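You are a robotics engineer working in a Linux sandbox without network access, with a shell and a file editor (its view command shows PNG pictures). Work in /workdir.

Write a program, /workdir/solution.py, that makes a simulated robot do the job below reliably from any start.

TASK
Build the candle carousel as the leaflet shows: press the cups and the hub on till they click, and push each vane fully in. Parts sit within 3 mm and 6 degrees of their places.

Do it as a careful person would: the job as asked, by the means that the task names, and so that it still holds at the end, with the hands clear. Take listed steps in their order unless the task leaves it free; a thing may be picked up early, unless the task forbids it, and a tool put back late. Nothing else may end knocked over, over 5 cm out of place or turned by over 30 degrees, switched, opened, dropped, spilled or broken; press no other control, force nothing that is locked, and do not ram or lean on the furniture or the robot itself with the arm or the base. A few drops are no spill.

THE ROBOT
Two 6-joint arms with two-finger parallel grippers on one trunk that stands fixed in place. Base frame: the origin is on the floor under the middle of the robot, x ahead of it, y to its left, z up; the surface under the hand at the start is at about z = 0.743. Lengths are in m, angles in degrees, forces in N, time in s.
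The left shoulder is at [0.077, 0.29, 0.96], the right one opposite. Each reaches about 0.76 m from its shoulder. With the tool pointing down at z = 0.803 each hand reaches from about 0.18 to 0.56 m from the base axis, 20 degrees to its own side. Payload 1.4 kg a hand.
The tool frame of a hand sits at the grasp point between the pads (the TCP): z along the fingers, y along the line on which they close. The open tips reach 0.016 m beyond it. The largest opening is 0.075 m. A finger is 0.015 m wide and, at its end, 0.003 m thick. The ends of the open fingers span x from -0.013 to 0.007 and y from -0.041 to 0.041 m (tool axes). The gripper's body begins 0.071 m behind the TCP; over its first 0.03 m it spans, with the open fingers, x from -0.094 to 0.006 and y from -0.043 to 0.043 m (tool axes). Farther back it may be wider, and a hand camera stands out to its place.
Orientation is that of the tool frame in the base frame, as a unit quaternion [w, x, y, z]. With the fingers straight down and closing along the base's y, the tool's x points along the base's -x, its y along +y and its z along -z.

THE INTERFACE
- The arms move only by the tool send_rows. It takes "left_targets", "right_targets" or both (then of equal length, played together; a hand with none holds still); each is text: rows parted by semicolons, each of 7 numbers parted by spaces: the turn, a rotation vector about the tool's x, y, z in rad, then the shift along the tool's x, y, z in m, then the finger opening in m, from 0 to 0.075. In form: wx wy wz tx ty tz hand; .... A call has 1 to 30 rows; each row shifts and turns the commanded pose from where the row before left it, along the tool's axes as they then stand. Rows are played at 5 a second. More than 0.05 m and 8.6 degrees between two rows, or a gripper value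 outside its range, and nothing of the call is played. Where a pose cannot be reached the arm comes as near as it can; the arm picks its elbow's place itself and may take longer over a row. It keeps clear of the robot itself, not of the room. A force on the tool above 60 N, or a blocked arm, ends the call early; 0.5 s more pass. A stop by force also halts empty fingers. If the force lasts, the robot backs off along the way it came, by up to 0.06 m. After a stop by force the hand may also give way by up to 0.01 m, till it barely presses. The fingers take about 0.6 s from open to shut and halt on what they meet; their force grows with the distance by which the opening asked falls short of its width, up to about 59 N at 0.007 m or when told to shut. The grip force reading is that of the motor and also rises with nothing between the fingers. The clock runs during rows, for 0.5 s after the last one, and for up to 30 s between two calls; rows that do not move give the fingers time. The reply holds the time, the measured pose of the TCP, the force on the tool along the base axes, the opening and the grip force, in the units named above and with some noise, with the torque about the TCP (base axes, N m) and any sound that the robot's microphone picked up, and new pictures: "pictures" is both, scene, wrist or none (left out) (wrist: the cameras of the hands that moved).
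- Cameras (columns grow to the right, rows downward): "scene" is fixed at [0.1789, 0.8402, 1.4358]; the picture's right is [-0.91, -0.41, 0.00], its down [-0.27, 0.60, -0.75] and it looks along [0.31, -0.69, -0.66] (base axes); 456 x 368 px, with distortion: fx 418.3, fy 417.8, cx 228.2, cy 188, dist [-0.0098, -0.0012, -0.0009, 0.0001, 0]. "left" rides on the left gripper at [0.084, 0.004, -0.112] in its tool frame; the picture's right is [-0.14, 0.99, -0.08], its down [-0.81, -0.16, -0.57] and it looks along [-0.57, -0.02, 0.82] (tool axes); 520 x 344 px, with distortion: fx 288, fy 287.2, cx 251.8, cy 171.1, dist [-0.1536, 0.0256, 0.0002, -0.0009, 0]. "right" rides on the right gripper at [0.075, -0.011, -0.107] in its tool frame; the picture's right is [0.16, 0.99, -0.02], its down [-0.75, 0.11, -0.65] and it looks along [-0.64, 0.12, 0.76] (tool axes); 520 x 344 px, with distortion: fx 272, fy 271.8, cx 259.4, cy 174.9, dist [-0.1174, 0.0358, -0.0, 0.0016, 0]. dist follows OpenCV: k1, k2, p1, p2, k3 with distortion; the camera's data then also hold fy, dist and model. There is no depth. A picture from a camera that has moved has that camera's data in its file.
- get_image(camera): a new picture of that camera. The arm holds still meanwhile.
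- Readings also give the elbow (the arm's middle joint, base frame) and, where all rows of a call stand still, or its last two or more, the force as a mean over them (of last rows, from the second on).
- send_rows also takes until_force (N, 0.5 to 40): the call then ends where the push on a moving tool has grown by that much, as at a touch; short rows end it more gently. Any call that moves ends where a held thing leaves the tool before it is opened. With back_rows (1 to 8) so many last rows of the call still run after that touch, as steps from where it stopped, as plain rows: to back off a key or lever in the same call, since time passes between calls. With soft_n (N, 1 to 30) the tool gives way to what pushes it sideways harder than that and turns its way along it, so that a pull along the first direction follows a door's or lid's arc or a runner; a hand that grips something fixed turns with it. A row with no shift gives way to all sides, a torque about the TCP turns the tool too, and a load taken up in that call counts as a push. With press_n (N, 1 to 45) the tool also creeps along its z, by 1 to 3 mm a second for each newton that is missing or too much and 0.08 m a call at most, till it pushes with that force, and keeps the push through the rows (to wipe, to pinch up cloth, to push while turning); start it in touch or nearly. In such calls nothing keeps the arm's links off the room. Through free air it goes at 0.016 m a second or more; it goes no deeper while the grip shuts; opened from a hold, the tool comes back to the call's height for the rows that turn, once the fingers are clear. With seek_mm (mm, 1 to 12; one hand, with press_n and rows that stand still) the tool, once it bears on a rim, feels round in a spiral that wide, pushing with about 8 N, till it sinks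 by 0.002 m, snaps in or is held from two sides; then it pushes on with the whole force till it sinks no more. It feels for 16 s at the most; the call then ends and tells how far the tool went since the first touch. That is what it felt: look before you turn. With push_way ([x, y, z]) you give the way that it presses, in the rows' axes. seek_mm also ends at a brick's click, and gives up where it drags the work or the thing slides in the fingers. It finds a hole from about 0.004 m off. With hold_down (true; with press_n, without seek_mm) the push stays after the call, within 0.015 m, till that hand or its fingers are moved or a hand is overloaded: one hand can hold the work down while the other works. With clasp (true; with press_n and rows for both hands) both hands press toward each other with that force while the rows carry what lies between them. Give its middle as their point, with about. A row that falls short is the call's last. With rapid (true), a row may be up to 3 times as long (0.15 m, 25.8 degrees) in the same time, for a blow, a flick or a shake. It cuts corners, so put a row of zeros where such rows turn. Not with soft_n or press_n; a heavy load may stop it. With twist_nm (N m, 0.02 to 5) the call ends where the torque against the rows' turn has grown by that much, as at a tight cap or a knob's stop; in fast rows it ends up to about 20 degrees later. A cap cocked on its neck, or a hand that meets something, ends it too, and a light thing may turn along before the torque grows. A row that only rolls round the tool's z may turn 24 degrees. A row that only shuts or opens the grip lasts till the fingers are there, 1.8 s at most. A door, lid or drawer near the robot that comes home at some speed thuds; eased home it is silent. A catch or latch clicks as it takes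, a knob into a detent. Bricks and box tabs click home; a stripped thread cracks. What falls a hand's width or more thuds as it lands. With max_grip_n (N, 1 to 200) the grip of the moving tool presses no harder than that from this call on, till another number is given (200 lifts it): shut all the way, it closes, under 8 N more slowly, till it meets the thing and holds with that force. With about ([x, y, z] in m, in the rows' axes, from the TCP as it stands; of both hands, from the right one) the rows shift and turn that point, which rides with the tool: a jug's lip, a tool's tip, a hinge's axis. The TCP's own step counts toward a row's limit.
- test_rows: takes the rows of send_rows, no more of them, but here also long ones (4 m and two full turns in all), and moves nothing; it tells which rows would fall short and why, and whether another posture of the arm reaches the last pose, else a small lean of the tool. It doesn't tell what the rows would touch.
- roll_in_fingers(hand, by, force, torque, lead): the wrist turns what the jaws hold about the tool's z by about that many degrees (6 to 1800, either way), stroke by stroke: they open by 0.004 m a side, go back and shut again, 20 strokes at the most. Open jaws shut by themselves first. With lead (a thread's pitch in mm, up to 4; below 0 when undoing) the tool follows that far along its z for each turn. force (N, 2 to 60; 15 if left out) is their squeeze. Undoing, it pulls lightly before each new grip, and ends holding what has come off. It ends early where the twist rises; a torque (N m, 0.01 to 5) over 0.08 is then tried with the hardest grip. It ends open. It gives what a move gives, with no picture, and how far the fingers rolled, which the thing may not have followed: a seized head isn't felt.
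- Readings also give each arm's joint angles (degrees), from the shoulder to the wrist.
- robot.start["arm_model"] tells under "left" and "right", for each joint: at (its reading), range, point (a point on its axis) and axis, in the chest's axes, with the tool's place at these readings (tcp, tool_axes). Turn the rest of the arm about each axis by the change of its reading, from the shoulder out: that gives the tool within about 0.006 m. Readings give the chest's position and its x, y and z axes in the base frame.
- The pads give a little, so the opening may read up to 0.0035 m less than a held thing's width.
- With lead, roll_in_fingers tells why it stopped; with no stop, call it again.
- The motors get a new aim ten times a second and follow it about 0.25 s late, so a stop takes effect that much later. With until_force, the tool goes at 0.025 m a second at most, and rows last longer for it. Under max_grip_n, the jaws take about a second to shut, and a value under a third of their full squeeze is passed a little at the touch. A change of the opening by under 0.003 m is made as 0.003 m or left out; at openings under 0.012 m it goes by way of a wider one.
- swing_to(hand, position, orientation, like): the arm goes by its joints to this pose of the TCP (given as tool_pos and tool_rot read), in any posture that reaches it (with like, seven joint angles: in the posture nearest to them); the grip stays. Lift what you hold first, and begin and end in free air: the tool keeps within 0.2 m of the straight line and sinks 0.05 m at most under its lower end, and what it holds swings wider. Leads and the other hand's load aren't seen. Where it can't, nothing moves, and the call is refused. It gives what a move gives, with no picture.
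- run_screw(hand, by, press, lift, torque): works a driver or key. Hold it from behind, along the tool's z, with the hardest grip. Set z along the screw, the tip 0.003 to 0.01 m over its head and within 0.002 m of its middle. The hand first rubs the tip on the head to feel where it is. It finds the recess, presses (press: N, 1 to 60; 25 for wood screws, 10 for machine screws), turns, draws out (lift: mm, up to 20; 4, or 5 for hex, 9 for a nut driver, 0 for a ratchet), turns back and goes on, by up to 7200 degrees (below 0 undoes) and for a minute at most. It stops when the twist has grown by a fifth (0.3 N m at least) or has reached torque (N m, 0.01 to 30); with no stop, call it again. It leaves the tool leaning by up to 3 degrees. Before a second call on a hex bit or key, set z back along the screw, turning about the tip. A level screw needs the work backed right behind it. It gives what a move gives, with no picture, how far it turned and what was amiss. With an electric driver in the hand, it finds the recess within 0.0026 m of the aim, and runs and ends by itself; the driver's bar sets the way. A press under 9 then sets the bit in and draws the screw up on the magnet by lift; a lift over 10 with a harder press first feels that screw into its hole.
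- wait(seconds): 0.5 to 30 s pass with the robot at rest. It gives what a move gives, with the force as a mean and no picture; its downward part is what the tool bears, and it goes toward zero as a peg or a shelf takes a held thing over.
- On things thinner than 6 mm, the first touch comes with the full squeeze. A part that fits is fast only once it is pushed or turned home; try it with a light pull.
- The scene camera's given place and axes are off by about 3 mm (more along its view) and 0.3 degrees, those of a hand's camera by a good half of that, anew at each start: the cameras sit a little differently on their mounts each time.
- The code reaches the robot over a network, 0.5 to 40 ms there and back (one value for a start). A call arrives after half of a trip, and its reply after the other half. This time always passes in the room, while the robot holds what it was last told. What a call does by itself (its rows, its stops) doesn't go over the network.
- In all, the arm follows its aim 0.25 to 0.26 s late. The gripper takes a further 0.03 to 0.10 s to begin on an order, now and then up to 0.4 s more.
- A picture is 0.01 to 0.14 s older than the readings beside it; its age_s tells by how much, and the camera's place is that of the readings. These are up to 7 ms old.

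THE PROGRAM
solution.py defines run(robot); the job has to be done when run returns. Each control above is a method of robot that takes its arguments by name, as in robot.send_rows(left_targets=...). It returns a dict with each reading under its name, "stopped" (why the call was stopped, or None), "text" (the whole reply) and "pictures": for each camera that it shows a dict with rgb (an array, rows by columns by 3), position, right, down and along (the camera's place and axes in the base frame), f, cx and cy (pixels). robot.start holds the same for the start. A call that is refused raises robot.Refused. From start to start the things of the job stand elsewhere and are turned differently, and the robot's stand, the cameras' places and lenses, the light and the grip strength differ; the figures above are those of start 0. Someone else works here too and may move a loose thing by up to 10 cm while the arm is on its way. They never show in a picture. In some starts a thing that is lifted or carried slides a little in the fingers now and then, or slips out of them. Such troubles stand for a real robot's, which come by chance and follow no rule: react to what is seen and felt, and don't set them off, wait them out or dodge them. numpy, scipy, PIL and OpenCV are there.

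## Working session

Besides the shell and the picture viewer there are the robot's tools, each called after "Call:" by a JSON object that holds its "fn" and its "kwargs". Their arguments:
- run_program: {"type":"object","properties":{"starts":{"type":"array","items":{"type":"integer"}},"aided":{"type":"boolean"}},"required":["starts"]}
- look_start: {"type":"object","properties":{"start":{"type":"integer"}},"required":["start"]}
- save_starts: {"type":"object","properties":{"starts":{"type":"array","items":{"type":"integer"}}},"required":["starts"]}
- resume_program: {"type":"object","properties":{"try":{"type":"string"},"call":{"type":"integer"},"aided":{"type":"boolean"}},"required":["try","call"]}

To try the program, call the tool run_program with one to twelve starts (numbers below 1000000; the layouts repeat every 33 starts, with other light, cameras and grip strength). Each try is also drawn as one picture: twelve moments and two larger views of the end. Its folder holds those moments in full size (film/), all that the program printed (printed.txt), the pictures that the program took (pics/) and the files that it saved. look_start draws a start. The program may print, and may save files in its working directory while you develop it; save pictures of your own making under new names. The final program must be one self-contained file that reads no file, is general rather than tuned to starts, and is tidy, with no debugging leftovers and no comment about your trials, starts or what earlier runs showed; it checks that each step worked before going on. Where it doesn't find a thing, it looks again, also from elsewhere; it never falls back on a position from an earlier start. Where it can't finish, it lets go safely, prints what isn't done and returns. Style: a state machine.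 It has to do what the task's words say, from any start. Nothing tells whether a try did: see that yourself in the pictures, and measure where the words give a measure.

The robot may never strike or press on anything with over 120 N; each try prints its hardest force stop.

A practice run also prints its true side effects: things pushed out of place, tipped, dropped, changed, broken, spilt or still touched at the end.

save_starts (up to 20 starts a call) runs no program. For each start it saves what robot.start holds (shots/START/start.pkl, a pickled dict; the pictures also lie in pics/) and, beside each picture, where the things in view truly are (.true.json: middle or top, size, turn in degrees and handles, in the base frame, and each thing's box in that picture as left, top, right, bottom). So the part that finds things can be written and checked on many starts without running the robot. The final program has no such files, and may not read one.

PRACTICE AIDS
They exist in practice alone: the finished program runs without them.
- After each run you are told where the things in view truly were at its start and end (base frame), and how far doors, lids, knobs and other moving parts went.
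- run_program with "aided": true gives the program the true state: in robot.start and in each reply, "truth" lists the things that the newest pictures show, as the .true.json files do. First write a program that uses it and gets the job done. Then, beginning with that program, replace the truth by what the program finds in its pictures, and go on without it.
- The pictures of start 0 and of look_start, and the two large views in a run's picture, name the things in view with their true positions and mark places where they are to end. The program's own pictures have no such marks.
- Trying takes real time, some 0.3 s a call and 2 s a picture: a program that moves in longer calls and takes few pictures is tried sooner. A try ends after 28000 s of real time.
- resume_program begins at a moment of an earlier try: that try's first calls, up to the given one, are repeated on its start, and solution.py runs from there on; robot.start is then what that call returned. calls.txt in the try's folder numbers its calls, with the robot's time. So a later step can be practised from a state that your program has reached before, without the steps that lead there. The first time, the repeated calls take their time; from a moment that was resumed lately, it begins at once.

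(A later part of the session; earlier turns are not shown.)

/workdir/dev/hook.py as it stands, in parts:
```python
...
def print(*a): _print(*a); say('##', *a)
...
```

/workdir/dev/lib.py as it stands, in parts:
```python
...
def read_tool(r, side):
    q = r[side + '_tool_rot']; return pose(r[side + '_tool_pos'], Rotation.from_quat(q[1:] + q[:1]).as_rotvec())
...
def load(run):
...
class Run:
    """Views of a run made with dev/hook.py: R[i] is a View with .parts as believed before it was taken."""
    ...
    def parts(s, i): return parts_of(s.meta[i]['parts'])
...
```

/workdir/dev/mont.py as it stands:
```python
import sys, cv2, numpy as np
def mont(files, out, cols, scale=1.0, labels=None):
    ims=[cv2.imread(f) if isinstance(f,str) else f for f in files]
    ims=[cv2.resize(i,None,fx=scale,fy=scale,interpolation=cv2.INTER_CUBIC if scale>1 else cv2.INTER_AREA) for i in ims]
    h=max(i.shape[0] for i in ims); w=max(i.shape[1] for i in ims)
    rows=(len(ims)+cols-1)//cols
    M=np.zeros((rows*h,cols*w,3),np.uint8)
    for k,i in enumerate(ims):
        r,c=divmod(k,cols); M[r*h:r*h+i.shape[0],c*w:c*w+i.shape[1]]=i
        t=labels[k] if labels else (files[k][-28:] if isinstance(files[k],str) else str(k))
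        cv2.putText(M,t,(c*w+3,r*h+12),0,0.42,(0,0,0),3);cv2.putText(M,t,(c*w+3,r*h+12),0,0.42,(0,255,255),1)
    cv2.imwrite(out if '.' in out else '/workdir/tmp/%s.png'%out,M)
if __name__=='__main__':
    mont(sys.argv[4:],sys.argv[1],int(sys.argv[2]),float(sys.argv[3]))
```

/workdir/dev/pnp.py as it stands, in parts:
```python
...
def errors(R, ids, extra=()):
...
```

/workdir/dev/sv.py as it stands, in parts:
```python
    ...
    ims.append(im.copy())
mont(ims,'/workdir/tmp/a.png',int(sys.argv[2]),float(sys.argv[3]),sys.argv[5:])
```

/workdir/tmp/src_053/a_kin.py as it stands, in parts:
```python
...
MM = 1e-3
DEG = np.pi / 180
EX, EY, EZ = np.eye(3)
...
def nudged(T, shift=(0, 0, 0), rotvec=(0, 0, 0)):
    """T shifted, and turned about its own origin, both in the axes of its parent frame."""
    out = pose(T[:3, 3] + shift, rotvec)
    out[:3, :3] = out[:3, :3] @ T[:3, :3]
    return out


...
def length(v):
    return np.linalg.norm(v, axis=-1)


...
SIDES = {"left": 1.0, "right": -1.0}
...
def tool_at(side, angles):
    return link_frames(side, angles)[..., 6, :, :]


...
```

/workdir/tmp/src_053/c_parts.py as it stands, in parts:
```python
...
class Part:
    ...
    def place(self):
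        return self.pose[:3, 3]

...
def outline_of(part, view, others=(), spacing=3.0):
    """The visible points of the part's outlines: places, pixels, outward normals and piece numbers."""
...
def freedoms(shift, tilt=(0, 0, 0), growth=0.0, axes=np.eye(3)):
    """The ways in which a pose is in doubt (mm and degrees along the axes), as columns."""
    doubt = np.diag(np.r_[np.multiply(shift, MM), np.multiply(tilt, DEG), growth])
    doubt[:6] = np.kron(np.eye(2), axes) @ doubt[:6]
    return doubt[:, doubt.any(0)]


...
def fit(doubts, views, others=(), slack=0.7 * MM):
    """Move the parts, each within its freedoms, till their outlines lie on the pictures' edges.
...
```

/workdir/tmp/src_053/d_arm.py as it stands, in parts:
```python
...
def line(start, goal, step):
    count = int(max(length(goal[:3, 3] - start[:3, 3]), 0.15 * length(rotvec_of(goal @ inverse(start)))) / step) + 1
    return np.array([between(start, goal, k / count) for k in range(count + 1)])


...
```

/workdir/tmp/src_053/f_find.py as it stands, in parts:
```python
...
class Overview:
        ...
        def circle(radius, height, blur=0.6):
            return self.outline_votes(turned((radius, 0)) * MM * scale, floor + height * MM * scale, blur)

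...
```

```bash
cd /workdir && cat dev/hook.py && cat dev/lib.py && cat dev/_t.py && cat dev/pnp.py && cat dev/ed.py
```

```text
import pickle, time, sys, traceback
np.set_printoptions(precision=1, suppress=True, linewidth=200)
OUT = open('dev.txt', 'w'); VF = open('views.pkl', 'wb'); NOW = dict(t=0, calls=0, views=0)
def say(*a): _print(*a, file=OUT, flush=True)
_print = print
def print(*a): _print(*a); say('##', *a)
def snapshot(B): return [(p.kind, p.pose, p.scale, p.seat and (B.parts.index(p.seat.base), p.seat.base.seats.index(p.seat))) for p in B.parts]
def vanes(T):
    T = T.get('things') if isinstance(T, dict) else T
    if not T: return
    at = lambda t: np.array(t['centre']) * 1000
    c = [at(t) for t in T if 'hub' in t['name']] or [at(t) for t in T if 'spindle' in t['name']]; V = [at(t) - c[0] for t in T if c and 'vane' in t['name'] and at(t)[2] > 900 and length((at(t) - c[0])[:2]) < 85]
    if len(V) >= 4:
        for _ in range(3):
            V = np.array(V); h = np.arctan2(V[:, 1], V[:, 0]); r = length(V[:, :2]); e = wrap(h - h[0], 60 * DEG)
            V = V - [*np.linalg.lstsq(np.c_[-np.sin(h), np.cos(h), r], e * r, rcond=None)[0][:2], 0]
        V = list(V)
    if V: say('      true vanes t%.0f' % NOW['t'], 'hub' * any('hub' in t['name'] for t in T), *['%.0f:%.1f' % (heading(v) / DEG, length(v[:2]) - 65.6 * NOW['B'].bench.scale) for v in sorted(V, key=heading)])
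def look(self):
    self.stay(1); r = self.robot.get_image(camera=self.side); v = View(r['pictures'][self.side], self); v.truth = r.get('truth'); v.number = NOW['views']; NOW['views'] += 1; NOW['calls'] += 1
    d = {k: x for k, x in v.__dict__.items() if k not in ('colour', 'free', 'calibration', 'rgb')}; d['side'] = self.side; d['parts'] = snapshot(NOW['B'].bench)
    d['other'] = (self.other.tool, self.other.width); pickle.dump(d, VF); VF.flush(); return v
Arm.look = look
_call = Arm._call
def call(self, name, **a):
    r = _call(self, name, **a); NOW['t'] = r['time_s']; NOW['calls'] += 1
    odd = {k: v for k, v in r.items() if k not in self.robot.start and 'mean' not in k and 'allow' not in k and k not in ('truth', 'stops so far')}
    if odd: say('   !!', r['time_s'], odd)
    return r
Arm._call = call
_fit = fit
def fit(doubts, views, *a, **k):
    who = sys._getframe(1).f_code.co_name; before = [p.pose for p in doubts]; s = _fit(doubts, views, *a, **k)
    if who in ('confirm', 'measure', 'sight', 'check_hold', 'sign_off') or (who == 'likeness' and s[0] < 0.36 and sys._getframe(3).f_code.co_name in ('confirm', 'look')) or (who == 'find_standing' and NOW['views'] > 28):
        say('      fit', who, [v.number for v in views], *['%s %.2f %s %s' % (p.kind, x, (p.pose - b)[:3, 3] * 1000, rotvec_of(p.pose @ inverse(b)) / DEG) for p, b, x in zip(doubts, before, s)])
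    return s
_push = Arm.push
def push(self, at, forces, rocking=0.0):
    _push(self, at, forces, rocking); say('      push %.0f %.1f left %.1f' % (max(forces), rocking, NOW['B'].way_left() * 1000), self.force)
Arm.push = push
_follow_turn = follow_turn
def follow_turn(part, views, others):
    b = part.pose; _follow_turn(part, views, others)
    if part.seats: say('      turn', part.kind, '%.1f' % (rotvec_of(part.pose @ inverse(b))[2] / DEG))
def wrap_state(name):
    f = getattr(Builder, name)
    def g(self):
        NOW['B'] = self; B = self.bench
        if name == 'choose':
            pickle.dump(dict(parts=snapshot(B), cals={a.side: a.calibration.values for a in B.arms}, site=self.planner.site, **{k: getattr(B, k) for k in ('clutter', 'table', 'scale', 'borders', 'rails')}), open('state_%d.pkl' % NOW['calls'], 'wb'))
        n = f(self); x = ''
        if name == 'choose' and n == self.prod: x = 'PRODS ' + ' '.join('+'.join('%s%.0f' % (p.arm.side[0], heading(p.vane.seat.outward) / DEG) for p in t) for t in self.job.goal)
        elif name == 'choose' and n == self.approach:
            j = self.job; T = j.part.pose @ j.grip.tool; G = j.goal.pose if j.manner == 'carry' else T if j.manner == 'prod' else j.goal[1] if j.manner == 'rake' else j.goal
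            x = 'JOB %s %s %s %s -> %s%s pitch %.0f cost %.1f' % (j.manner, j.arm.side, j.part.kind, j.part.place * 1000, G[:3, 3] * 1000, ' turn %.0f' % (rotvec_of(G @ inverse(j.part.pose))[2] / DEG) if j.manner == 'slide' else '', np.arccos(np.clip(-T[2, 2], -1, 1)) / DEG, j.grip.cost)
        elif name == 'grasp': x = 'width %.1f of %.1f' % (self.arm.width * 1000, self.job.grip.width * 1000)
        elif name == 'approach': x = 'miss %s' % ((inverse(self.part.pose @ self.job.grip.tool) @ self.arm.tool)[:3, 3] * 1000)
        elif name == 'audit': x = str(np.array([p.seat.way_left(p) for p in B.all('vane') if p.seat]) * 1000) + str(np.array([heading(p.seat.outward) for p in B.all('vane') if p.seat]) / DEG)
        elif name in ('search', 'survey'): x = 'parts %d' % len(B.parts)
        elif name == 'carry': D = self.arm.hold @ self.job.grip.tool; x = 'hold %s %s' % ((carry(D, PINCH) - PINCH) * 1000, rotvec_of(D) / DEG)
        elif name in ('sight', 'align', 'insert', 'press', 'slide_in', 'lower'): x = rel(self)
        say(('' if name == 'choose' else '  ') + name, 't%.0f c%d' % (NOW['t'], NOW['calls']), x); return n
    g.__name__ = name; setattr(Builder, name, g)
def rel(b):
    S = b.seat.pose @ b.spin; D = inverse(S) @ b.part.pose; R = np.eye(3) if b.part.kind == 'vane' else S[:3, :3]
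    return 'rel %s %s' % (R @ D[:3, 3] * 1000, R @ rotvec_of(D) / DEG)
_measure = Builder.measure
def measure(self, *a): s = _measure(self, *a); say('    seen', rel(self)); return s
Builder.measure = measure
_sway, _rub = Builder.sway, Builder.rub
def sway(self): r = rel(self); s = _sway(self); say('    sway %.1f' % (s * 1000), r); return s
def rub(self): r = rel(self); _rub(self); say('    rub', r, rel(self))
Builder.sway, Builder.rub = sway, rub
_audit = Builder.audit
def audit(self):
    if 'truth' in self.bench.arms[0].robot.start: say('   scene'); vanes(self.bench.arms[0].robot.get_image(camera='scene').get('truth')); NOW['calls'] += 1
    return _audit(self)
Builder.audit = audit
for name in 'survey search choose approach grasp slide lift carry set_down sight align insert press slide_in lower sign_off back_out release review inspect recover finish audit rake prod regrip'.split():
    if hasattr(Builder, name): wrap_state(name)
def resume(robot, path):
    S = pickle.load(open('/workdir/runs/' + path, 'rb')); robot.start['pictures'] = {s: robot.get_image(camera=s)['pictures'][s] for s in SIDES}; b = NOW['B'] = Builder(robot); B = b.bench
    for A in B.arms: A.calibration.adopt(S['cals'][A.side]); A.opening = min(A.width, WIDE_OPEN)
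    B.parts = [Part(*p[:3]) for p in S['parts']]; b.planner.site = S['site']; b.tours = 1; B.foot = B.all('foot')[0]; B.unseen_height = 0.0
    for p, q in zip(B.parts, S['parts']):
        if q[3]: p.seat = B.parts[q[3][0]].seats[q[3][1]]; p.seat.part = p
    for k in ('clutter', 'table', 'scale', 'borders', 'rails'): setattr(B, k, S[k])
    survey = b.survey
    def first(): b.survey = survey; return b.choose
    b.survey = first; return b
import glob, pickle, sys, time, json
for f in sorted(glob.glob('/workdir/src/*.py')): exec(compile(open(f).read(), f, 'exec'))
from mont import mont
np.set_printoptions(precision=2, suppress=True, linewidth=200)
class FakeArm: pass
def read_tool(r, side):
    q = r[side + '_tool_rot']; return pose(r[side + '_tool_pos'], Rotation.from_quat(q[1:] + q[:1]).as_rotvec())
def old_views(run, cals, tags=('cal',)):
    V = []; prev = {s: np.zeros(6) for s in SIDES}
    for tag, side, cp, cR, r in pickle.load(open(f'/workdir/runs/{run}/log.pkl', 'rb')):
        if side is None or side + '_tool_pos' not in r: continue
        a = FakeArm(); a.read_tool = read_tool(r, side); a.angles = posture_for(side, a.read_tool)[0]; a.play = np.clip((a.angles - prev[side]) / 0.005, -1, 1); prev[side] = a.angles
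        if tag in tags and r['pictures']:
            a.width = r[side + '_gripper_width']; a.calibration = cals[side]
            v = View(r['pictures'][side], a); v.truth = r.get('truth'); v.side = side; V.append(v)
    return V
def truth(s): return json.load(open(f'/workdir/shots/{s}/pics/000_scene.true.json'))['things']
def plane_image(v, origin, right, up, x0, x1, y0, y1, res, grid=None):
    X, Y = np.meshgrid(np.arange(x0, x1, res), np.arange(y1, y0, -res))
    uv = v.project(origin + X[..., None] * right + Y[..., None] * up).astype(np.float32)
    im = cv2.remap(v.rgb, uv, None, cv2.INTER_CUBIC)[..., ::-1].copy()
    if grid:
        for x in np.arange(np.ceil(x0 / grid), x1 / grid):
            for y in np.arange(np.ceil(y0 / grid), y1 / grid):
                cv2.circle(im, (int(round((x * grid - x0) / res)), int(round((y1 - y * grid) / res))), 2 if x == 0 or y == 0 else 1, (255, 255, 0) if (x % 2 == 0 and y % 2 == 0) else (255, 0, 0), -1)
    return im
def overlay(v, parts, others=(), crop=None, zoom=3, size=None):
    im = cv2.resize(v.rgb[..., ::-1], None, fx=zoom, fy=zoom, interpolation=cv2.INTER_CUBIC); allp = []
    for p in parts:
        px = outline_of(p, v, [*parts, *others])[1]; allp.append(px)
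        for q in (px + 0.5) * zoom - 0.5: cv2.circle(im, tuple(np.round(q * 16).astype(int)), 14, (255, 255, 0), -1, cv2.LINE_AA, 4)
    if crop and len(allp[0]):
        a = np.maximum(allp[0].min(0) - crop, 0).astype(int) * zoom; b = (allp[0].max(0) + crop).astype(int) * zoom; im = im[a[1]:b[1], a[0]:b[0]]
    if size: s = min(size[0] / im.shape[1], size[1] / im.shape[0]); im = cv2.resize(im, None, fx=s, fy=s, interpolation=cv2.INTER_AREA if s < 1 else cv2.INTER_CUBIC)
    return im[::-1, ::-1].copy()
def load_cals(s):
    cal = pickle.load(open('/workdir/tmp/cal2.pkl', 'rb')); cals = {k: Calibration(k) for k in SIDES}
    for k in SIDES: cals[k].adopt(cal[s][k])
    return cals
def load(run):
    D = pickle.load(open(f'/workdir/runs/{run}/dev.pkl', 'rb')); cals = {k: Calibration(k) for k in SIDES}
    for k in SIDES: cals[k].adopt(D['cals'][k])
    class Lazy(dict):
        def __len__(s): return len(D['views'])
        def __missing__(s, i):
            v = View.__new__(View); v.__dict__.update(D['views'][i]); v.calibration = cals[v.side]
            v.colour = np.sqrt(cv2.GaussianBlur(v.rgb.astype(np.float32) ** 2, (0, 0), 0.7)); v.locate(); v.free = v._beside_hand(); s[i] = v; return v
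    D['calibrations'] = cals
    return Lazy(), D
class FakeRobot:
    class Refused(Exception): pass
    def __init__(self, s):
        self.start = pickle.load(open(f'/workdir/shots/{s}/start.pkl', 'rb')); self.T = {k: read_tool(self.start, k) for k in SIDES}; self.w = {k: .075 for k in SIDES}; self.rows = 0
    def reply(self):
        r = dict(self.start)
        for k, T in self.T.items():
            x, y, z, w = Rotation.from_matrix(T[:3, :3]).as_quat(); r[k + '_tool_pos'] = list(T[:3, 3]); r[k + '_tool_rot'] = [w, x, y, z]; r[k + '_gripper_width'] = self.w[k]
        return r
    def swing_to(self, **k): return self.reply()
    def send_rows(self, **a):
        for k in SIDES:
            for row in a.get(k + '_targets', '').split(';'):
                if row: v = np.array(row.split(), float); self.T[k] = self.T[k] @ pose(v[3:6], v[:3]); self.w[k] = v[6]; self.rows += 1
        return self.reply()
def fake_bench(s):
    S = pickle.load(open(f'/workdir/tmp/scene{s}.pkl', 'rb')); B = Bench(FakeRobot(s))
    for A in B.arms: A.calibration.adopt(S['cals'][A.side])
    B.parts = [Part(*p) for p in S['parts']]; B.foot = B.parts[0]; B.unseen_height = 0; B.table = B.parts[0].place[2]; B.scale = B.parts[0].scale
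    for A in B.arms: B.rest(A)
    return B
def scene(run):
    s = int(run.split('start')[1]); V, D = load(run); S = pickle.load(open(f'/workdir/tmp/scene{s}.pkl', 'rb'))
    for k in SIDES: D['calibrations'][k].adopt(S['cals'][k])
    return [V[i] for i in range(min(len(V), 28))], [Part(*p) for p in S['parts']], S
class Run:
    """Views of a run made with dev/hook.py: R[i] is a View with .parts as believed before it was taken."""
    def __init__(s, run):
        s.dir = f'/workdir/runs/{run}'; s.meta = []; f = open(s.dir + '/views.pkl', 'rb')
        while True:
            try: s.meta.append(pickle.load(f))
            except EOFError: break
        s.files = sorted((f for f in glob.glob(s.dir + '/pics/*.png') if 'scene' not in f), key=lambda p: int(p.split('/')[-1].split('_')[0]))
        st = sorted(glob.glob(s.dir + '/state_*.pkl'), key=lambda p: int(p.split('_')[-1][:-4])); s.S = pickle.load(open(st[0], 'rb')) if st else None
        s.cals = {k: Calibration(k) for k in SIDES}
        if st:
            for k in SIDES: s.cals[k].adopt(s.S['cals'][k])
        s.cache = {}
    def __len__(s): return len(s.meta)
    def __getitem__(s, i):
        if isinstance(i, slice): return [s[k] for k in range(*i.indices(len(s)))]
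        if i not in s.cache:
            v = View.__new__(View); v.__dict__.update(s.meta[i]); v.calibration = s.cals[v.side]
            v.rgb = cv2.imdecode(v.png, 1) if hasattr(v, 'png') else cv2.imread(s.files[i + len(s.files) - len(s.meta)])[..., ::-1].copy()
            v.colour = np.sqrt(cv2.GaussianBlur(v.rgb.astype(np.float32) ** 2, (0, 0), 0.7))
            if i < 28: v.locate()
            v.free = v._beside_hand(); s.cache[i] = v
        return s.cache[i]
    def parts(s, i): return parts_of(s.meta[i]['parts'])
def parts_of(snap):
    P = [Part(*p[:3]) for p in snap]
    for p, q in zip(P, snap):
        if q[3]: p.seat = P[q[3][0]].seats[q[3][1]]; p.seat.part = p
    return P
class OtherHand:
    def __init__(s, views): s.views = views
    def hides(s, points, eye):
        v = min(s.views, key=lambda v: length(v.eye - eye)); return hand_hides(*v.other, points, eye)
def crop(v, P, half, parts=(), others=(), size=380, camera=None):
    if camera is not None: v = copy.copy(v); v.camera = camera
    c = v.project(P); h = half * MM / length(v.eye - P) * v.focal[0]; z = size / 2 / h
    im = cv2.warpAffine(v.rgb[..., ::-1], np.array([[z, 0, size / 2 - z * c[0]], [0, z, size / 2 - z * c[1]]]), (size, size), flags=cv2.INTER_CUBIC)
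    for p in parts:
        for q in (outline_of(p, v, [*parts, *others], 2)[1] - c) * z + size / 2: cv2.circle(im, tuple(np.round(q * 16).astype(int)), 14, (255, 255, 0), -1, cv2.LINE_AA, 4)
    return im[::-1, ::-1].copy()
def fit_views(*a, **k):
    """fit, also giving the views with their adjusted cameras"""
    made = []; old = copy.copy
    def spy(x): y = old(x); made.append(y); return y
    copy.copy = spy
    try: return fit(*a, **k), made
    finally: copy.copy = old
from lib import *
def scan(v,P,d):
    parts=[p for p in P if length(p.middle()-v.tool[:3,3])>0.07 or p.kind=='foot']; out=[]
    for a in np.arange(0,1.31,0.05):
        w=copy.copy(v); w.camera=nudged(v.camera,(a-1)*d); s=n=0
        for p in parts:
            pts,px,nr,nu=outline_of(p,w,[])
            if len(px)>10: e=edge_profiles(p,w,px,nr,nu,1); s+=e.mean(1).sum(); n+=len(px)
        out.append((s/(n+10),a))
    return max(out),out[20][0]
for run,side in [('035_start44','left'),('036_start68','left'),('048_start100','right'),('048_start101','left'),('048_start102','right'),('048_start105','right'),('048_start106','left'),('053_start109','left'),('048_start99','left'),('048_start104','left')]:
    R=Run(run); c=R.cals[side]; drift=tool_at(side,[c.HOME,c.HOME+c.values[0]])[:,:3,3]; d=drift[0]-drift[1]; o=[]
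    for i,m in enumerate(R.meta):
        if m['side']!=side or i<28: continue
        F=link_frames(side,m['angles']); ax=joint_axes(F); J=np.r_[np.cross(ax,F[6,:3,3]-F[:6,:3,3]).T,ax.T]; dq=np.linalg.solve(J,np.r_[d,0,0,0]); o.append((round(abs(dq).max()/DEG,1),i,round(m['angles'][2]/DEG),length(dq)/DEG))
    o.sort(reverse=True); print(run,(d*1000).round(0),(c.values[0]/DEG).round(1))
    for a,i,j,n in o[:18:3]:
        (sc,s),s1=scan(R[i],R.parts(i),d); print('   %d J3 %d max %.1f s %.2f -> %.1f norm %.1f (%.2f vs %.2f)'%(i,j,a,s,s*a,s*n,sc,s1))
from lib import *
from scipy.optimize import least_squares
# pnp.py RUN i j k: pose error of these views against the marks of the tour
def errors(R, ids, extra=()):
    base=list(range(28))+list(extra); V=[R[i] for i in base+ids]; owner,mark,flat,weight=feature_tracks(V); n=len(base)
    cams=np.array([v.camera for v in V])[owner]; rays=unit(np.einsum('nij,nj->ni',cams[:,:3,:3],flat)); A=np.eye(3)*1.000001-rays[:,:,None]*rays[:,None]; M={}
    for m in np.unique(mark):
        k=(mark==m)&(owner<n)
        if k.sum()>=2:
            X=np.linalg.solve(A[k].sum(0),(A[k]@cams[k,:3,3:]).sum(0))[:,0]; d=X-cams[k,:3,3]
            if length(unit(d)-rays[k]).max()<0.006 and np.linalg.eigvalsh(A[k].sum(0))[0]>0.01: M[m]=X
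    for j,i in enumerate(ids):
        k=(owner==n+j)&np.isin(mark,list(M)); v=V[n+j]
        if k.sum()<6: yield i,v,None,k.sum(),0; continue
        X=np.array([M[m] for m in mark[k]]); c=v.tool[:3,3]
        def res(x):
            L=carry(inverse(pose(c+x[:3]*MM,x[3:]*DEG)@pose(-c)@v.camera),X); return np.r_[((L[:,:2]/L[:,2:]-flat[k,:2])*280).ravel(),x*0.01]
        x=np.zeros(6)
        for s in (10,3,1): r=least_squares(res,x,loss='cauchy',f_scale=s); x=r.x
        yield i,v,x,k.sum(),np.median(abs(r.fun))
if __name__=='__main__':
    R=Run(sys.argv[1])
    for i,v,x,n,e in errors(R,[int(a) for a in sys.argv[2:]]): print(i,v.side[0],(v.angles/DEG).round(0),'model',((v.tool-v.read_tool)[:3,3]*1000).round(1),'err',x if x is None else x.round(1),n,'%.1f'%e)
def sub(f,a,b):
    f='/workdir/src/'+[n for n in __import__('os').listdir('/workdir/src') if n.startswith(f+'_')][0]
    s=open(f).read(); assert s.count(a)==1,(f,a,s.count(a)); open(f,'w').write(s.replace(a,b))
def cut(f,a,b,new):
    """replace from the start of a up to (not including) b; b=None: to the end"""
    f='/workdir/src/'+[n for n in __import__('os').listdir('/workdir/src') if n.startswith(f+'_')][0]
    s=open(f).read(); assert s.count(a)==1,(f,a,s.count(a)); i=s.index(a); j=len(s) if b is None else s.index(b,i+1); open(f,'w').write(s[:i]+new+s[j:])
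```

```bash
cd /workdir/dev && cat > ce.py <<'E'
from lib import *
# camera position error from the foot's true place: ce.py RUN...
def errs(run):
    R=Run(run); out=[]
    for side in SIDES:
        c=R.cals[side]; drift=tool_at(side,[c.HOME,c.HOME+c.values[0]])[:,:3,3]; d=drift[0]-drift[1]
        ids=[i for i,m in enumerate(R.meta) if m['side']==side and i>=28 and m.get('truth')]
        ids.sort(key=lambda i:R.meta[i]['angles'][2]); seen=[]
        for i in ids:
            m=R.meta[i]
            if any(abs(m['angles']-a).max()<6*DEG for a in seen): continue
            T=m['truth']; T=T.get('things') if isinstance(T,dict) else T
            f=[t for t in T if 'foot' in t['name']]
            if not f: continue
            P=R.parts(i); foot=[p for p in P if p.kind=='foot'][0]; v=R[i]
            foot.pose=nudged(foot.pose,[*(np.array(f[0]['centre'][:2])-foot.place[:2]),0])
            if len(outline_of(foot,v,P)[0])<90: R.cache.clear(); continue
            seen.append(m['angles']); a=foot.place.copy()
            fit({foot:freedoms((8,8,5),(0,0,1))},[v],P,0.1*MM); s=fit({foot:freedoms((3,3,3),(0,0,1))},[v],P,0.1*MM)[0]
            out.append(dict(run=run,side=side,i=i,d=d,off=c.values[0],angles=m['angles'],e=a-foot.place,score=s,read=m['read_tool'],tool=m['tool']))
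            R.cache.clear()
            if len(seen)>=30: break
    return out
if __name__=='__main__':
    for run in sys.argv[1:]:
        o=errs(run); pickle.dump(o,open(f'/workdir/tmp/ce_{run}.pkl','wb')); print(run,len(o),flush=True)
E
export OMP_NUM_THREADS=1; time (python3 ce.py 053_start109 053_start107 048_start101 048_start105 048_start100 048_start99 & python3 ce.py 053_start108 053_start110 048_start102 048_start106 048_start103 048_start104; wait)
cat > _t.py <<'E'
from lib import *
D=pickle.load(open('/workdir/tmp/ce_053_start109.pkl','rb'))
for x in D:
    if x['side']=='left': print(x['i'],(x['angles']/DEG).round(0),(x['read'][:3,3]*1000).round(0),(x['e']*1000).round(1),'%.2f'%x['score'])
print(D[0]['d'],D[0]['off']/DEG)
E
python3 _t.py
```

```text
053_start109 48
053_start108 42
053_start107 33
053_start110 48
048_start102 43
048_start101 60
048_start105 55
048_start106 54
048_start100 54
048_start103 53
048_start104 42
048_start99 53
217 [-23.  54. -33.  52.  -1.  -5.] [531.  96. 845.] [-17.3   1.1   0.5] 0.81
221 [-23.  54. -29.  46.  -1.  -5.] [530.  93. 821.] [-15.6   0.    2.9] 0.77
32 [ -47.   52.  -26.   70.   36. -112.] [426.   4. 838.] [-7.5  0.9  1.7] 0.47
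156 [-16.  50. -25.  50. -34.  75.] [542. 104. 848.] [-15.1   1.    0.8] 0.80
174 [-19.  48. -21.  49. -28.  72.] [526. 100. 846.] [-14.2   0.1   1.1] 0.82
170 [-18.  49. -17.  43. -28.  72.] [532. 101. 821.] [-12.8   0.4   1.4] 0.80
60 [-52.  32.  -2.  40.  -1.  -8.] [326. -56. 875.] [ 0.6 -1.4  1. ] 0.78
58 [-52.  33.   6.  31.  -1.  -9.] [320. -50. 835.] [ 1.7 -2.9 -0.1] 0.75
28 [-29.  23.   6.  33.  -1.  -4.] [440.  79. 901.] [-0.3 -2.8  0.3] 0.73
57 [-54.  21.  13.  29.  -1.  -5.] [303. -46. 885.] [ 0.1 -2.9 -0.5] 0.75
50 [-42.  22.  19.  21.  -4.   5.] [360.  16. 852.] [ 0.2 -3.   1.6] 0.75
30 [-29.  27.  24.   4.   3. -11.] [453.  85. 827.] [ 1.7 -3.  -0.4] 0.81
31 [-29.  21.  25.   8. -11.  13.] [425.  69. 850.] [ 0.5 -4.1  0.1] 0.53
49 [-48.   8.  30.  23.  -1.  -5.] [299.  26. 883.] [-1.8 -1.5  2.4] 0.70
43 [-21.  19.  34.   8. -14.  24.] [413. 142. 824.] [ 1.2 -4.4  1.9] 0.68
45 [-19.  11.  36.  13. -14.  25.] [402. 159. 853.] [ 2.1 -4.5  1.8] 0.71
47 [-48.  11.  39.  11.  -1.  -5.] [290.  35. 836.] [ 0.5 -3.1  0.7] 0.72
114 [-40.  10.  45. -22.   1.  -5.] [394.  23. 888.] [ 0.8 -3.   1.1] 0.77
[ 0.03 -0.01 -0.  ] [-0.15  0.16  0.52  5.94  1.66  1.25]
real	0m41.041s
user	1m14.279s
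sys	0m1.990s
```

```bash
cd /workdir/dev && cat > _t.py <<'E'
from lib import *
import matplotlib
E
python3 _t.py 2>&1 | tail -1
cat > _t.py <<'E'
from lib import *
ims=[]
for f in sorted(glob.glob('/workdir/tmp/ce_*.pkl')):
    D=pickle.load(open(f,'rb'))
    for side in SIDES:
        X=[x for x in D if x['side']==side and x['score']>0.55]
        d=X[0]['d']*1000
        if length(d)<7: continue
        im=np.full((240,330,3),255,np.uint8); cv2.line(im,(0,120),(330,120),(0,0,0)); 
        for k in (-20,-10,10,20): cv2.line(im,(0,120-5*k),(330,120-5*k),(220,220,220))
        for k in (-60,-30,0,30): cv2.line(im,((k+62)*3,0),((k+62)*3,240),(220,220,220))
        for x in X:
            for e,c in zip(x['e']*1000,((0,0,255),(0,160,0),(255,0,0))): cv2.circle(im,(int((x['angles'][2]/DEG+62)*3),int(120-5*e)),2,c,-1)
        cv2.putText(im,'%s %s d %s'%(f[-7:-4],side[0],d.round(0)),(3,14),0,0.45,(0,0,0)); cv2.putText(im,'%s'%((X[0]['off']/DEG).round(1)),(3,234),0,0.45,(0,0,0)); ims.append(im)
while len(ims)%4: ims.append(ims[0]*0)
cv2.imwrite('/workdir/tmp/a.png',np.vstack([np.hstack(ims[k:k+4]) for k in range(0,len(ims),4)]))
E
python3 _t.py
```

```text
ModuleNotFoundError: No module named 'matplotlib'
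```

View /workdir/tmp/a.png

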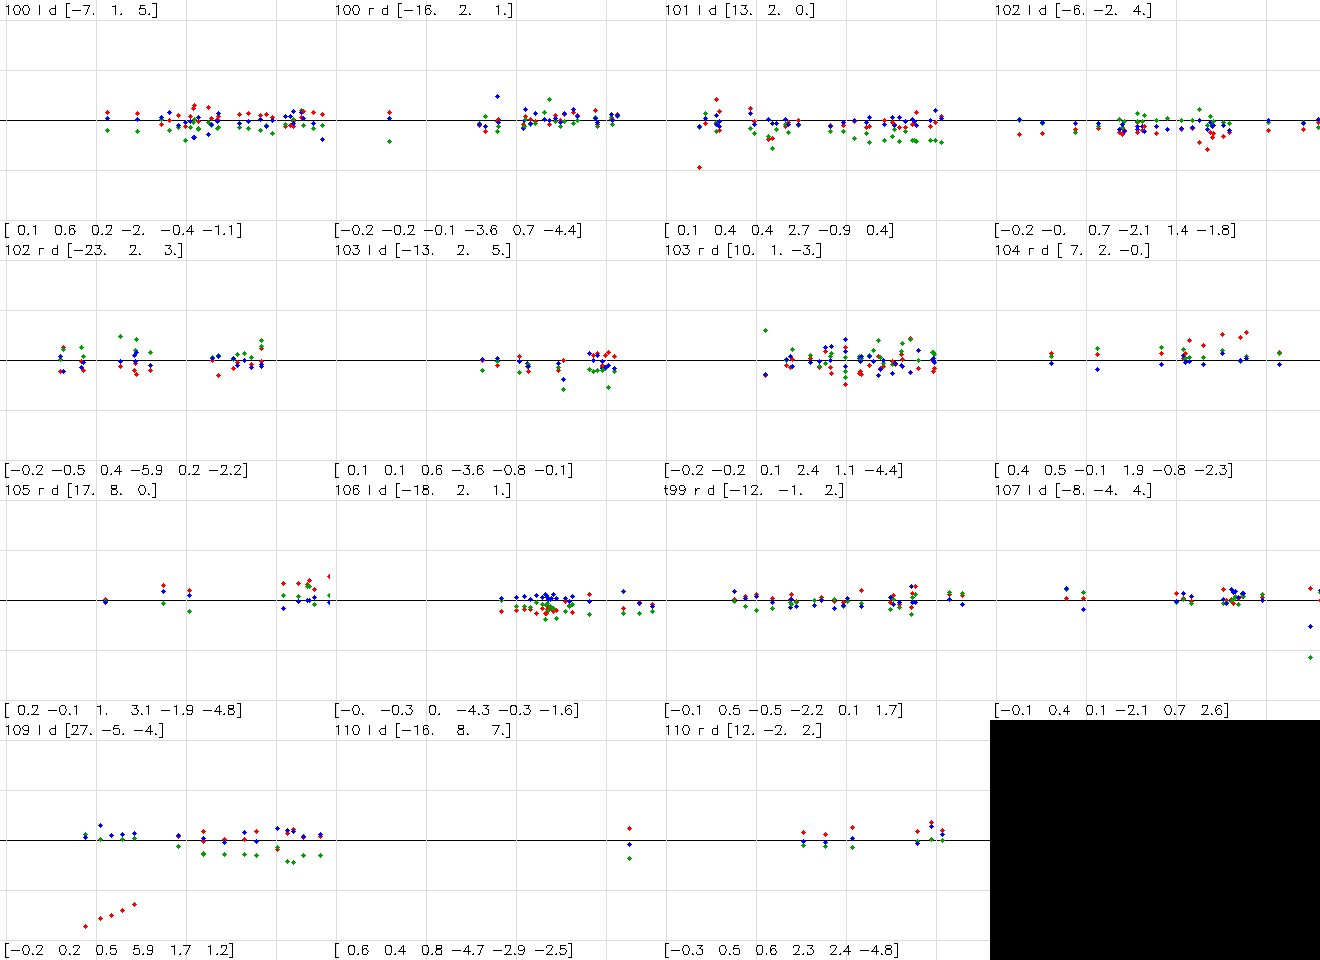

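```bash
cd /workdir/dev && cat > ce2.py <<'E'
from lib import *
run,side=sys.argv[1:3]; R=Run(run); last=None
for i,m in enumerate(R.meta):
    if m['side']!=side or not m.get('truth') or i<int(sys.argv[3]) or i>int(sys.argv[4]): continue
    if last is not None and abs(m['angles']-last).max()<8*DEG: continue
    T=m['truth']; T=T.get('things') if isinstance(T,dict) else T
    f=[t for t in T if 'foot' in t['name']]
    if not f: continue
    P=R.parts(max(i,28)); foot=[p for p in P if p.kind=='foot'][0]; v=R[i]; R.cache.clear()
    foot.pose=nudged(foot.pose,[*(np.array(f[0]['centre'][:2])-foot.place[:2]),0])
    n=len(outline_of(foot,v,P)[0])
    if n<70: continue
    last=m['angles']; a=foot.place.copy(); best=None; p0=foot.pose
    for dx in (0,15*MM):
        foot.pose=nudged(p0,dx*EX); fit({foot:freedoms((8,8,5),(0,0,1))},[v],P,0.1*MM); s=fit({foot:freedoms((3,3,3),(0,0,1))},[v],P,0.1*MM)[0]
        if best is None or s>best[0]: best=s,a-foot.place
    print(i,(m['angles']/DEG).round(0),(m['read_tool'][:3,3]*1000).round(0),(best[1]*1000).round(1),'%.2f'%best[0],n)
E
export OMP_NUM_THREADS=1; python3 ce2.py 053_start109 left 0 400 | head -70
```

```text
0 [-30. -25.  34.  40. -10.  30.] [ 307.  149. 1015.] [ 0.2 -3.4 -1.7] 0.79 138
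1 [-35.   4.   5.  69.  -5. -10.] [ 290.  111. 1002.] [-1.8 -2.   0.2] 0.80 194
2 [-45.  24.  -5.  64.  10.  20.] [349.  72. 941.] [-0.9 -0.8 -0.2] 0.84 196
3 [-50.  29. -20.  75.  35. -70.] [369.  27. 978.] [ 0.8  0.2 -0.4] 0.72 132
4 [-35.   4.  19.  65.  20. -70.] [300. 156. 935.] [ 0.4 -1.9 -0.3] 0.74 227
6 [  0. -21.  29.  70. -35. -75.] [ 263.  170. 1045.] [ 0.6 -1.5 -2.1] 0.83 167
7 [  0.   4.  -0.  69. -10.  10.] [ 376.  278. 1025.] [-1.2 -2.3  0.5] 0.80 210
9 [ 10. -21.  14.  75.   0.  55.] [ 279.  375. 1061.] [-3.   1.8  1.2] 0.70 113
10 [ 25. -21.  30.  64. -20.  75.] [281. 386. 989.] [-1.2 -0.2 -0.9] 0.70 151
11 [ 50.   9.  -0.  70. -35.  50.] [ 324.  510. 1011.] [-2.9  0.6  2.8] 0.77 131
28 [-29.  23.   6.  33.  -1.  -4.] [440.  79. 901.] [-0.3 -2.8  0.3] 0.73 163
29 [-29.  22.  24.   9.   3. -11.] [440.  88. 851.] [ 1.  -4.9 -0.3] 0.77 180
31 [-29.  21.  25.   8. -11.  13.] [425.  69. 850.] [ 0.5 -4.1  0.1] 0.53 160
32 [ -47.   52.  -26.   70.   36. -112.] [426.   4. 838.] [-7.4  0.9  1.7] 0.47 204
37 [-20.  13.  35.   9. -16.  25.] [413. 144. 852.] [ 2.8 -2.6 -0.5] 0.67 170
46 [-50.   5.  32.  25.  -1.  -6.] [279.  30. 888.] [-2.4 -2.5  2.2] 0.72 212
47 [-48.  11.  39.  11.  -1.  -5.] [290.  35. 836.] [ 0.5 -3.1  0.7] 0.72 205
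49 [-48.   8.  30.  23.  -1.  -5.] [299.  26. 883.] [-1.8 -1.5  2.4] 0.70 223
50 [-42.  22.  19.  21.  -4.   5.] [360.  16. 852.] [ 0.2 -3.   1.6] 0.75 162
57 [-54.  21.  13.  29.  -1.  -5.] [303. -46. 885.] [ 0.1 -2.9 -0.5] 0.75 133
58 [-52.  33.   6.  31.  -1.  -9.] [320. -50. 835.] [ 1.7 -2.9 -0.1] 0.75 148
60 [-52.  32.  -2.  40.  -1.  -8.] [326. -56. 875.] [ 0.6 -1.4  1. ] 0.78 141
114 [-40.  10.  45. -22.   1.  -5.] [394.  23. 888.] [ 0.8 -3.   1.1] 0.77 148
146 [-16.  47. -19.  47. -34.  74.] [532. 107. 849.] [-13.5   0.5   2.7] 0.82 149
201 [-22.  54. -33.  52.  -1.  -4.] [535.  96. 847.] [-17.1   1.    1.2] 0.79 85
207 [-22.  52. -25.  43.  -2.  -5.] [532.  99. 820.] [-13.7  -0.    1.3] 0.74 119
217 [-23.  54. -33.  52.  -1.  -5.] [531.  96. 845.] [-17.3   1.1   0.5] 0.81 91
240 [-24.  52. -26.  44.   1.  -5.] [530.  93. 826.] [-14.4   0.5   1.7] 0.76 118
```

```bash
cd /workdir/dev && cat > _t.py <<'E'
from pnp import *
R=Run('053_start109'); last=None; ids=[]
for i,m in enumerate(R.meta):
    if m['side']!='left' or i<28: continue
    if last is not None and abs(m['angles']-last).max()<8*DEG: continue
    last=m['angles']; ids.append(i)
print(len(R),ids)
for i,v,x,n,e in errors(R,ids): print(i,(v.angles/DEG).round(0),(v.read_tool[:3,3]*1000).round(0),'err',x if x is None else x.round(1),n,'%.1f'%e)
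E
OMP_NUM_THREADS=1 python3 _t.py; grep -n "choose\|##" ../runs/053_start109/dev.txt | head -30
```

```text
263 [28, 29, 31, 32, 33, 34, 36, 37, 46, 47, 49, 50, 57, 58, 60, 61, 78, 79, 95, 100, 102, 114, 120, 121, 128, 129, 142, 143, 145, 146, 163, 164, 187, 188, 190, 197, 198, 200, 201, 207, 216, 217, 230, 231, 233, 234, 235, 237, 238, 253, 254, 256]
28 [-29.  23.   6.  33.  -1.  -4.] [440.  79. 901.] err [ 1.2 -0.6 -0.2  0.  -0.  -0.2] 55 0.3
29 [-29.  22.  24.   9.   3. -11.] [440.  88. 851.] err [ 2.2 -2.3 -0.  -0.   0.  -0.3] 76 0.4
31 [-29.  21.  25.   8. -11.  13.] [425.  69. 850.] err [ 4.5  0.4 -3.9 -0.3 -0.5 -0.6] 65 0.3
32 [ -47.   52.  -26.   70.   36. -112.] [426.   4. 838.] err [-5.6  2.3  0.4 -0.1  0.1  0. ] 51 0.3
33 [-50.  46. -28.  44.  -1.  -5.] [ 394. -116.  891.] err [-12.4  -7.1 -10.9  -0.3  -2.9   1.6] 11 0.6
34 [-49.  42.  -6.  18.  -0.  -5.] [ 409. -108.  841.] err [-4.6 -8.5 -2.6  0.2 -0.7  1.2] 17 1.9
36 [-49.  43. -18.  28.  -1.  -5.] [ 421. -123.  884.] err [-1.5  3.2 -2.9 -0.3 -0.5 -0.1] 16 0.6
37 [-20.  13.  35.   9. -16.  25.] [413. 144. 852.] err [ 4.   0.5 -1.  -0.1 -0.2  0.2] 83 0.3
46 [-50.   5.  32.  25.  -1.  -6.] [279.  30. 888.] err [ 2.6  1.1 -2.6 -0.2 -0.  -0.3] 54 0.2
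47 [-48.  11.  39.  11.  -1.  -5.] [290.  35. 836.] err [ 2.4 -1.6 -0.4 -0.   0.4 -0. ] 53 0.3
49 [-48.   8.  30.  23.  -1.  -5.] [299.  26. 883.] err [ 2.9  0.4 -1.1 -0.2  0.1 -0. ] 61 0.3
50 [-42.  22.  19.  21.  -4.   5.] [360.  16. 852.] err [15.  26.7 -1.5 -2.8  0.4 -4.1] 40 0.6
57 [-54.  21.  13.  29.  -1.  -5.] [303. -46. 885.] err [ 26.3  30.4 -13.7  -2.   -0.6  -4.2] 19 0.9
58 [-52.  33.   6.  31.  -1.  -9.] [320. -50. 835.] err [ 19.2 -17.2  25.5   1.2   3.9   1.6] 19 0.8
60 [-52.  32.  -2.  40.  -1.  -8.] [326. -56. 875.] err [ 1.6  0.6 -0.8 -0.1  0.   0. ] 33 0.5
61 [-37.  59. -44.  56.  -4.  11.] [485. -27. 850.] err [-30.5 -15.    6.8   1.7   0.9   3.5] 27 0.8
78 [ 20. -12.   9.  59.  -2.  -1.] [ 347.  400. 1070.] err [-1.3 -0.6  0.8  0.2 -0.1  0. ] 101 0.2
79 [-39.  58. -42.  57.  -8.  38.] [478. -31. 844.] err None 5 0.0
95 [-38.  66. -51.  60.  -9.  37.] [489. -32. 817.] err None 3 0.0
100 [-56.  45. -12.  40.  -2.  -6.] [ 315. -100.  821.] err [-76.6  13.1  -5.7  -0.9  -4.9   0.6] 9 0.3
102 [-40.  47. -19.  66. -41. 107.] [358. -50. 848.] err None 0 0.0
114 [-40.  10.  45. -22.   1.  -5.] [394.  23. 888.] err [ 2.5 -1.5  0.9 -0.1  0.4  0.1] 91 0.3
120 [-56.  45. -27.  44.  -1.  -5.] [ 351. -145.  893.] err [-5.5 -1.6 -4.4  0.  -0.4 -0.1] 10 0.2
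121 [-53.  50. -23.  36. -10.  19.] [ 377. -138.  842.] err [-9.9 11.1 12.8  1.6  0.2 -0.3] 6 0.2
128 [-55.  47. -30.  45.  -1.  -5.] [ 359. -145.  893.] err [-37.2  -9.3  11.2   1.6  -0.5   3. ] 8 0.2
129 [-52.  52. -27.  40. -15.  34.] [ 383. -137.  840.] err [-8.3  3.1  2.6 -0.   0.5 -0.2] 25 0.6
142 [-56.  45. -26.  43.  -1.  -5.] [ 350. -144.  894.] err [219.  178.1 157.9   3.3  33.9 -16. ] 10 2.0
143 [-54.  41.  -4.  16.  -4.   1.] [ 366. -134.  841.] err [ 0.6 -3.3 -0.6  0.1 -0.2 -0. ] 8 0.3
145 [-54.  42. -16.  28.  -4.   1.] [ 372. -152.  884.] err [-1.6 -5.5 -6.1  0.6 -1.8  0. ] 13 0.5
146 [-16.  47. -19.  47. -34.  74.] [532. 107. 849.] err None 3 0.0
163 [ 20. -13.   9.  59.  -2.  -1.] [ 347.  400. 1070.] err [-0.9 -1.1  0.1  0.1 -0.2  0. ] 107 0.2
164 [-17.  48. -23.  49. -32.  74.] [536. 102. 849.] err None 3 0.0
187 [ 20. -12.   9.  59.  -2.  -1.] [ 350.  398. 1070.] err [-0.5  0.3  0.2  0.  -0.1 -0.1] 102 0.2
188 [-58.  32.  13.   8.  -1.  -6.] [ 309. -113.  831.] err [-445.8 -376.2  360.2   14.6   13.4   35.8] 7 0.5
190 [-42.  50. -25.  68. -41. 106.] [357. -70. 850.] err None 0 0.0
197 [-59.  31.  -3.  34.  -1.  -5.] [ 296. -109.  892.] err [-26.3  58.9  14.2   0.3  -1.3  -0.3] 12 0.7
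198 [-57.  42. -10.  37.  -2.  -4.] [ 312. -111.  836.] err [-231.6   32.   -55.7   -3.3  -15.9    1.3] 8 0.5
200 [-57.  42. -20.  47.  -2.  -4.] [ 316. -118.  878.] err [-19.2   3.    4.   -0.   -0.7   0.7] 9 0.2
201 [-22.  54. -33.  52.  -1.  -4.] [535.  96. 847.] err [-15.4   3.9   2.7  -0.1   0.9   0. ] 58 0.6
207 [-22.  52. -25.  43.  -2.  -5.] [532.  99. 820.] err [  3.6  10.5 -10.1  -0.3  -1.3  -1. ] 26 3.2
216 [ 20. -12.   9.  59.  -2.  -1.] [ 347.  399. 1068.] err [-1.  -1.4 -0.3  0.2 -0.2 -0.1] 106 0.2
217 [-23.  54. -33.  52.  -1.  -5.] [531.  96. 845.] err [-16.    3.4   2.   -0.1   0.6  -0. ] 59 0.8
230 [ 20. -12.   9.  59.  -2.  -1.] [ 349.  398. 1069.] err [-1.1 -0.5 -0.8  0.1 -0.2 -0. ] 107 0.2
231 [-59.  52. -26.  47.  -2.  -5.] [ 312. -130.  822.] err [-31.8  20.6  -6.4  -1.6  -2.7  -2.4] 7 0.2
233 [-43.  53. -29.  70. -41. 106.] [357. -81. 850.] err None 0 0.0
234 [-60.  33.  -5.  34.  -1.  -5.] [ 296. -119.  888.] err [ 1.9 -0.  -2.7  0.  -0.1 -0.3] 15 0.2
235 [-59.  44. -12.  38.  -2.  -4.] [ 304. -120.  833.] err [-18.2   1.8   1.2   0.1  -1.2   0.1] 7 0.2
237 [-59.  43. -21.  47.  -2.  -4.] [ 309. -126.  877.] err [-30.1   3.8   7.3   0.1  -1.6   0.5] 10 0.4
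238 [-23.  52. -30.  49.  -1.  -4.] [533.  96. 847.] err [-14.3   3.3   3.4  -0.1   0.8   0.1] 46 0.5
253 [ 20. -12.   9.  59.  -2.  -1.] [ 348.  400. 1069.] err [-0.9 -1.3 -1.3  0.2 -0.3 -0.1] 102 0.2
254 [-59.  51. -24.  45.  -1.  -5.] [ 313. -130.  822.] err [-243.4   38.2  -56.3   -3.5  -16.4    1.4] 7 0.4
256 [-43.  53. -29.  70. -41. 106.] [357. -81. 849.] err None 0 0.0
2:choose t103 c88 JOB slide left foot [466.6  95.  741.3] -> [450.   70.  741.3] turn -28 pitch 29 cost 0.0
14:choose t153 c112 JOB carry left cup [ 431.  -103.8  741. ] -> [418.3 155.2 758.6] pitch 29 cost 0.0
60:## A cup is fitted.
62:choose t231 c176 JOB carry left cup [312.9  45.4 739.9] -> [370.9  36.5 760.1] pitch 21 cost 0.1
100:## A cup is fitted.
102:choose t292 c229 JOB carry left cup [339.  -32.9 740.4] -> [492.2  -7.8 760.7] pitch 13 cost 0.2
139:## The cup did not go home; trying again.
147:## Setback in 'sight': a candle is not where it was
179:## The cup did not go home; trying again.
205:## The cup did not go home; trying again.
229:## Setback in 'review': a cup is not where it was
232:choose t629 c458 JOB carry right cup [329.3 -70.6 740.8] -> [493.4 -11.3 760.9] pitch 13 cost 0.2
270:## A cup is fitted.
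272:choose t710 c516 JOB carry left cup [ 387.7 -131.6  741.8] -> [534.1 112.9 761. ] pitch 21 cost 0.1
279:## Setback in 'approach': a fir is not where it was
284:choose t778 c549 JOB carry left cup [ 395.  -132.4  741.6] -> [534.1 112.9 761. ] pitch 21 cost 0.3
292:## Setback in 'approach': a candle is not where it was
302:choose t904 c604 JOB carry left cup [ 387.6 -131.4  741.2] -> [534.1 112.9 761. ] pitch 29 cost 0.1
338:## The cup did not go home; trying again.
344:## Setback in 'sight': a fir is not where it was
375:## The cup did not go home; trying again.
381:## Setback in 'sight': a spindle is not where it was
402:## Setback in 'review': a cup is not where it was
405:choose t1298 c834 JOB carry left cup [331.7 -93.4 740.8] -> [534.  109.  759.7] pitch 13 cost 0.3
438:## The cup did not go home; trying again.
443:## Setback in 'sight': a fir is not where it was
469:## The cup did not go home; trying again.
473:## Setback in 'sight': a fir is not where it was
493:choose t1574 c991 JOB carry left cup [ 331.7 -102.8  737.4] -> [533.9 109.  760.4] pitch 13 cost 0.3
525:## The cup did not go home; trying again.
```

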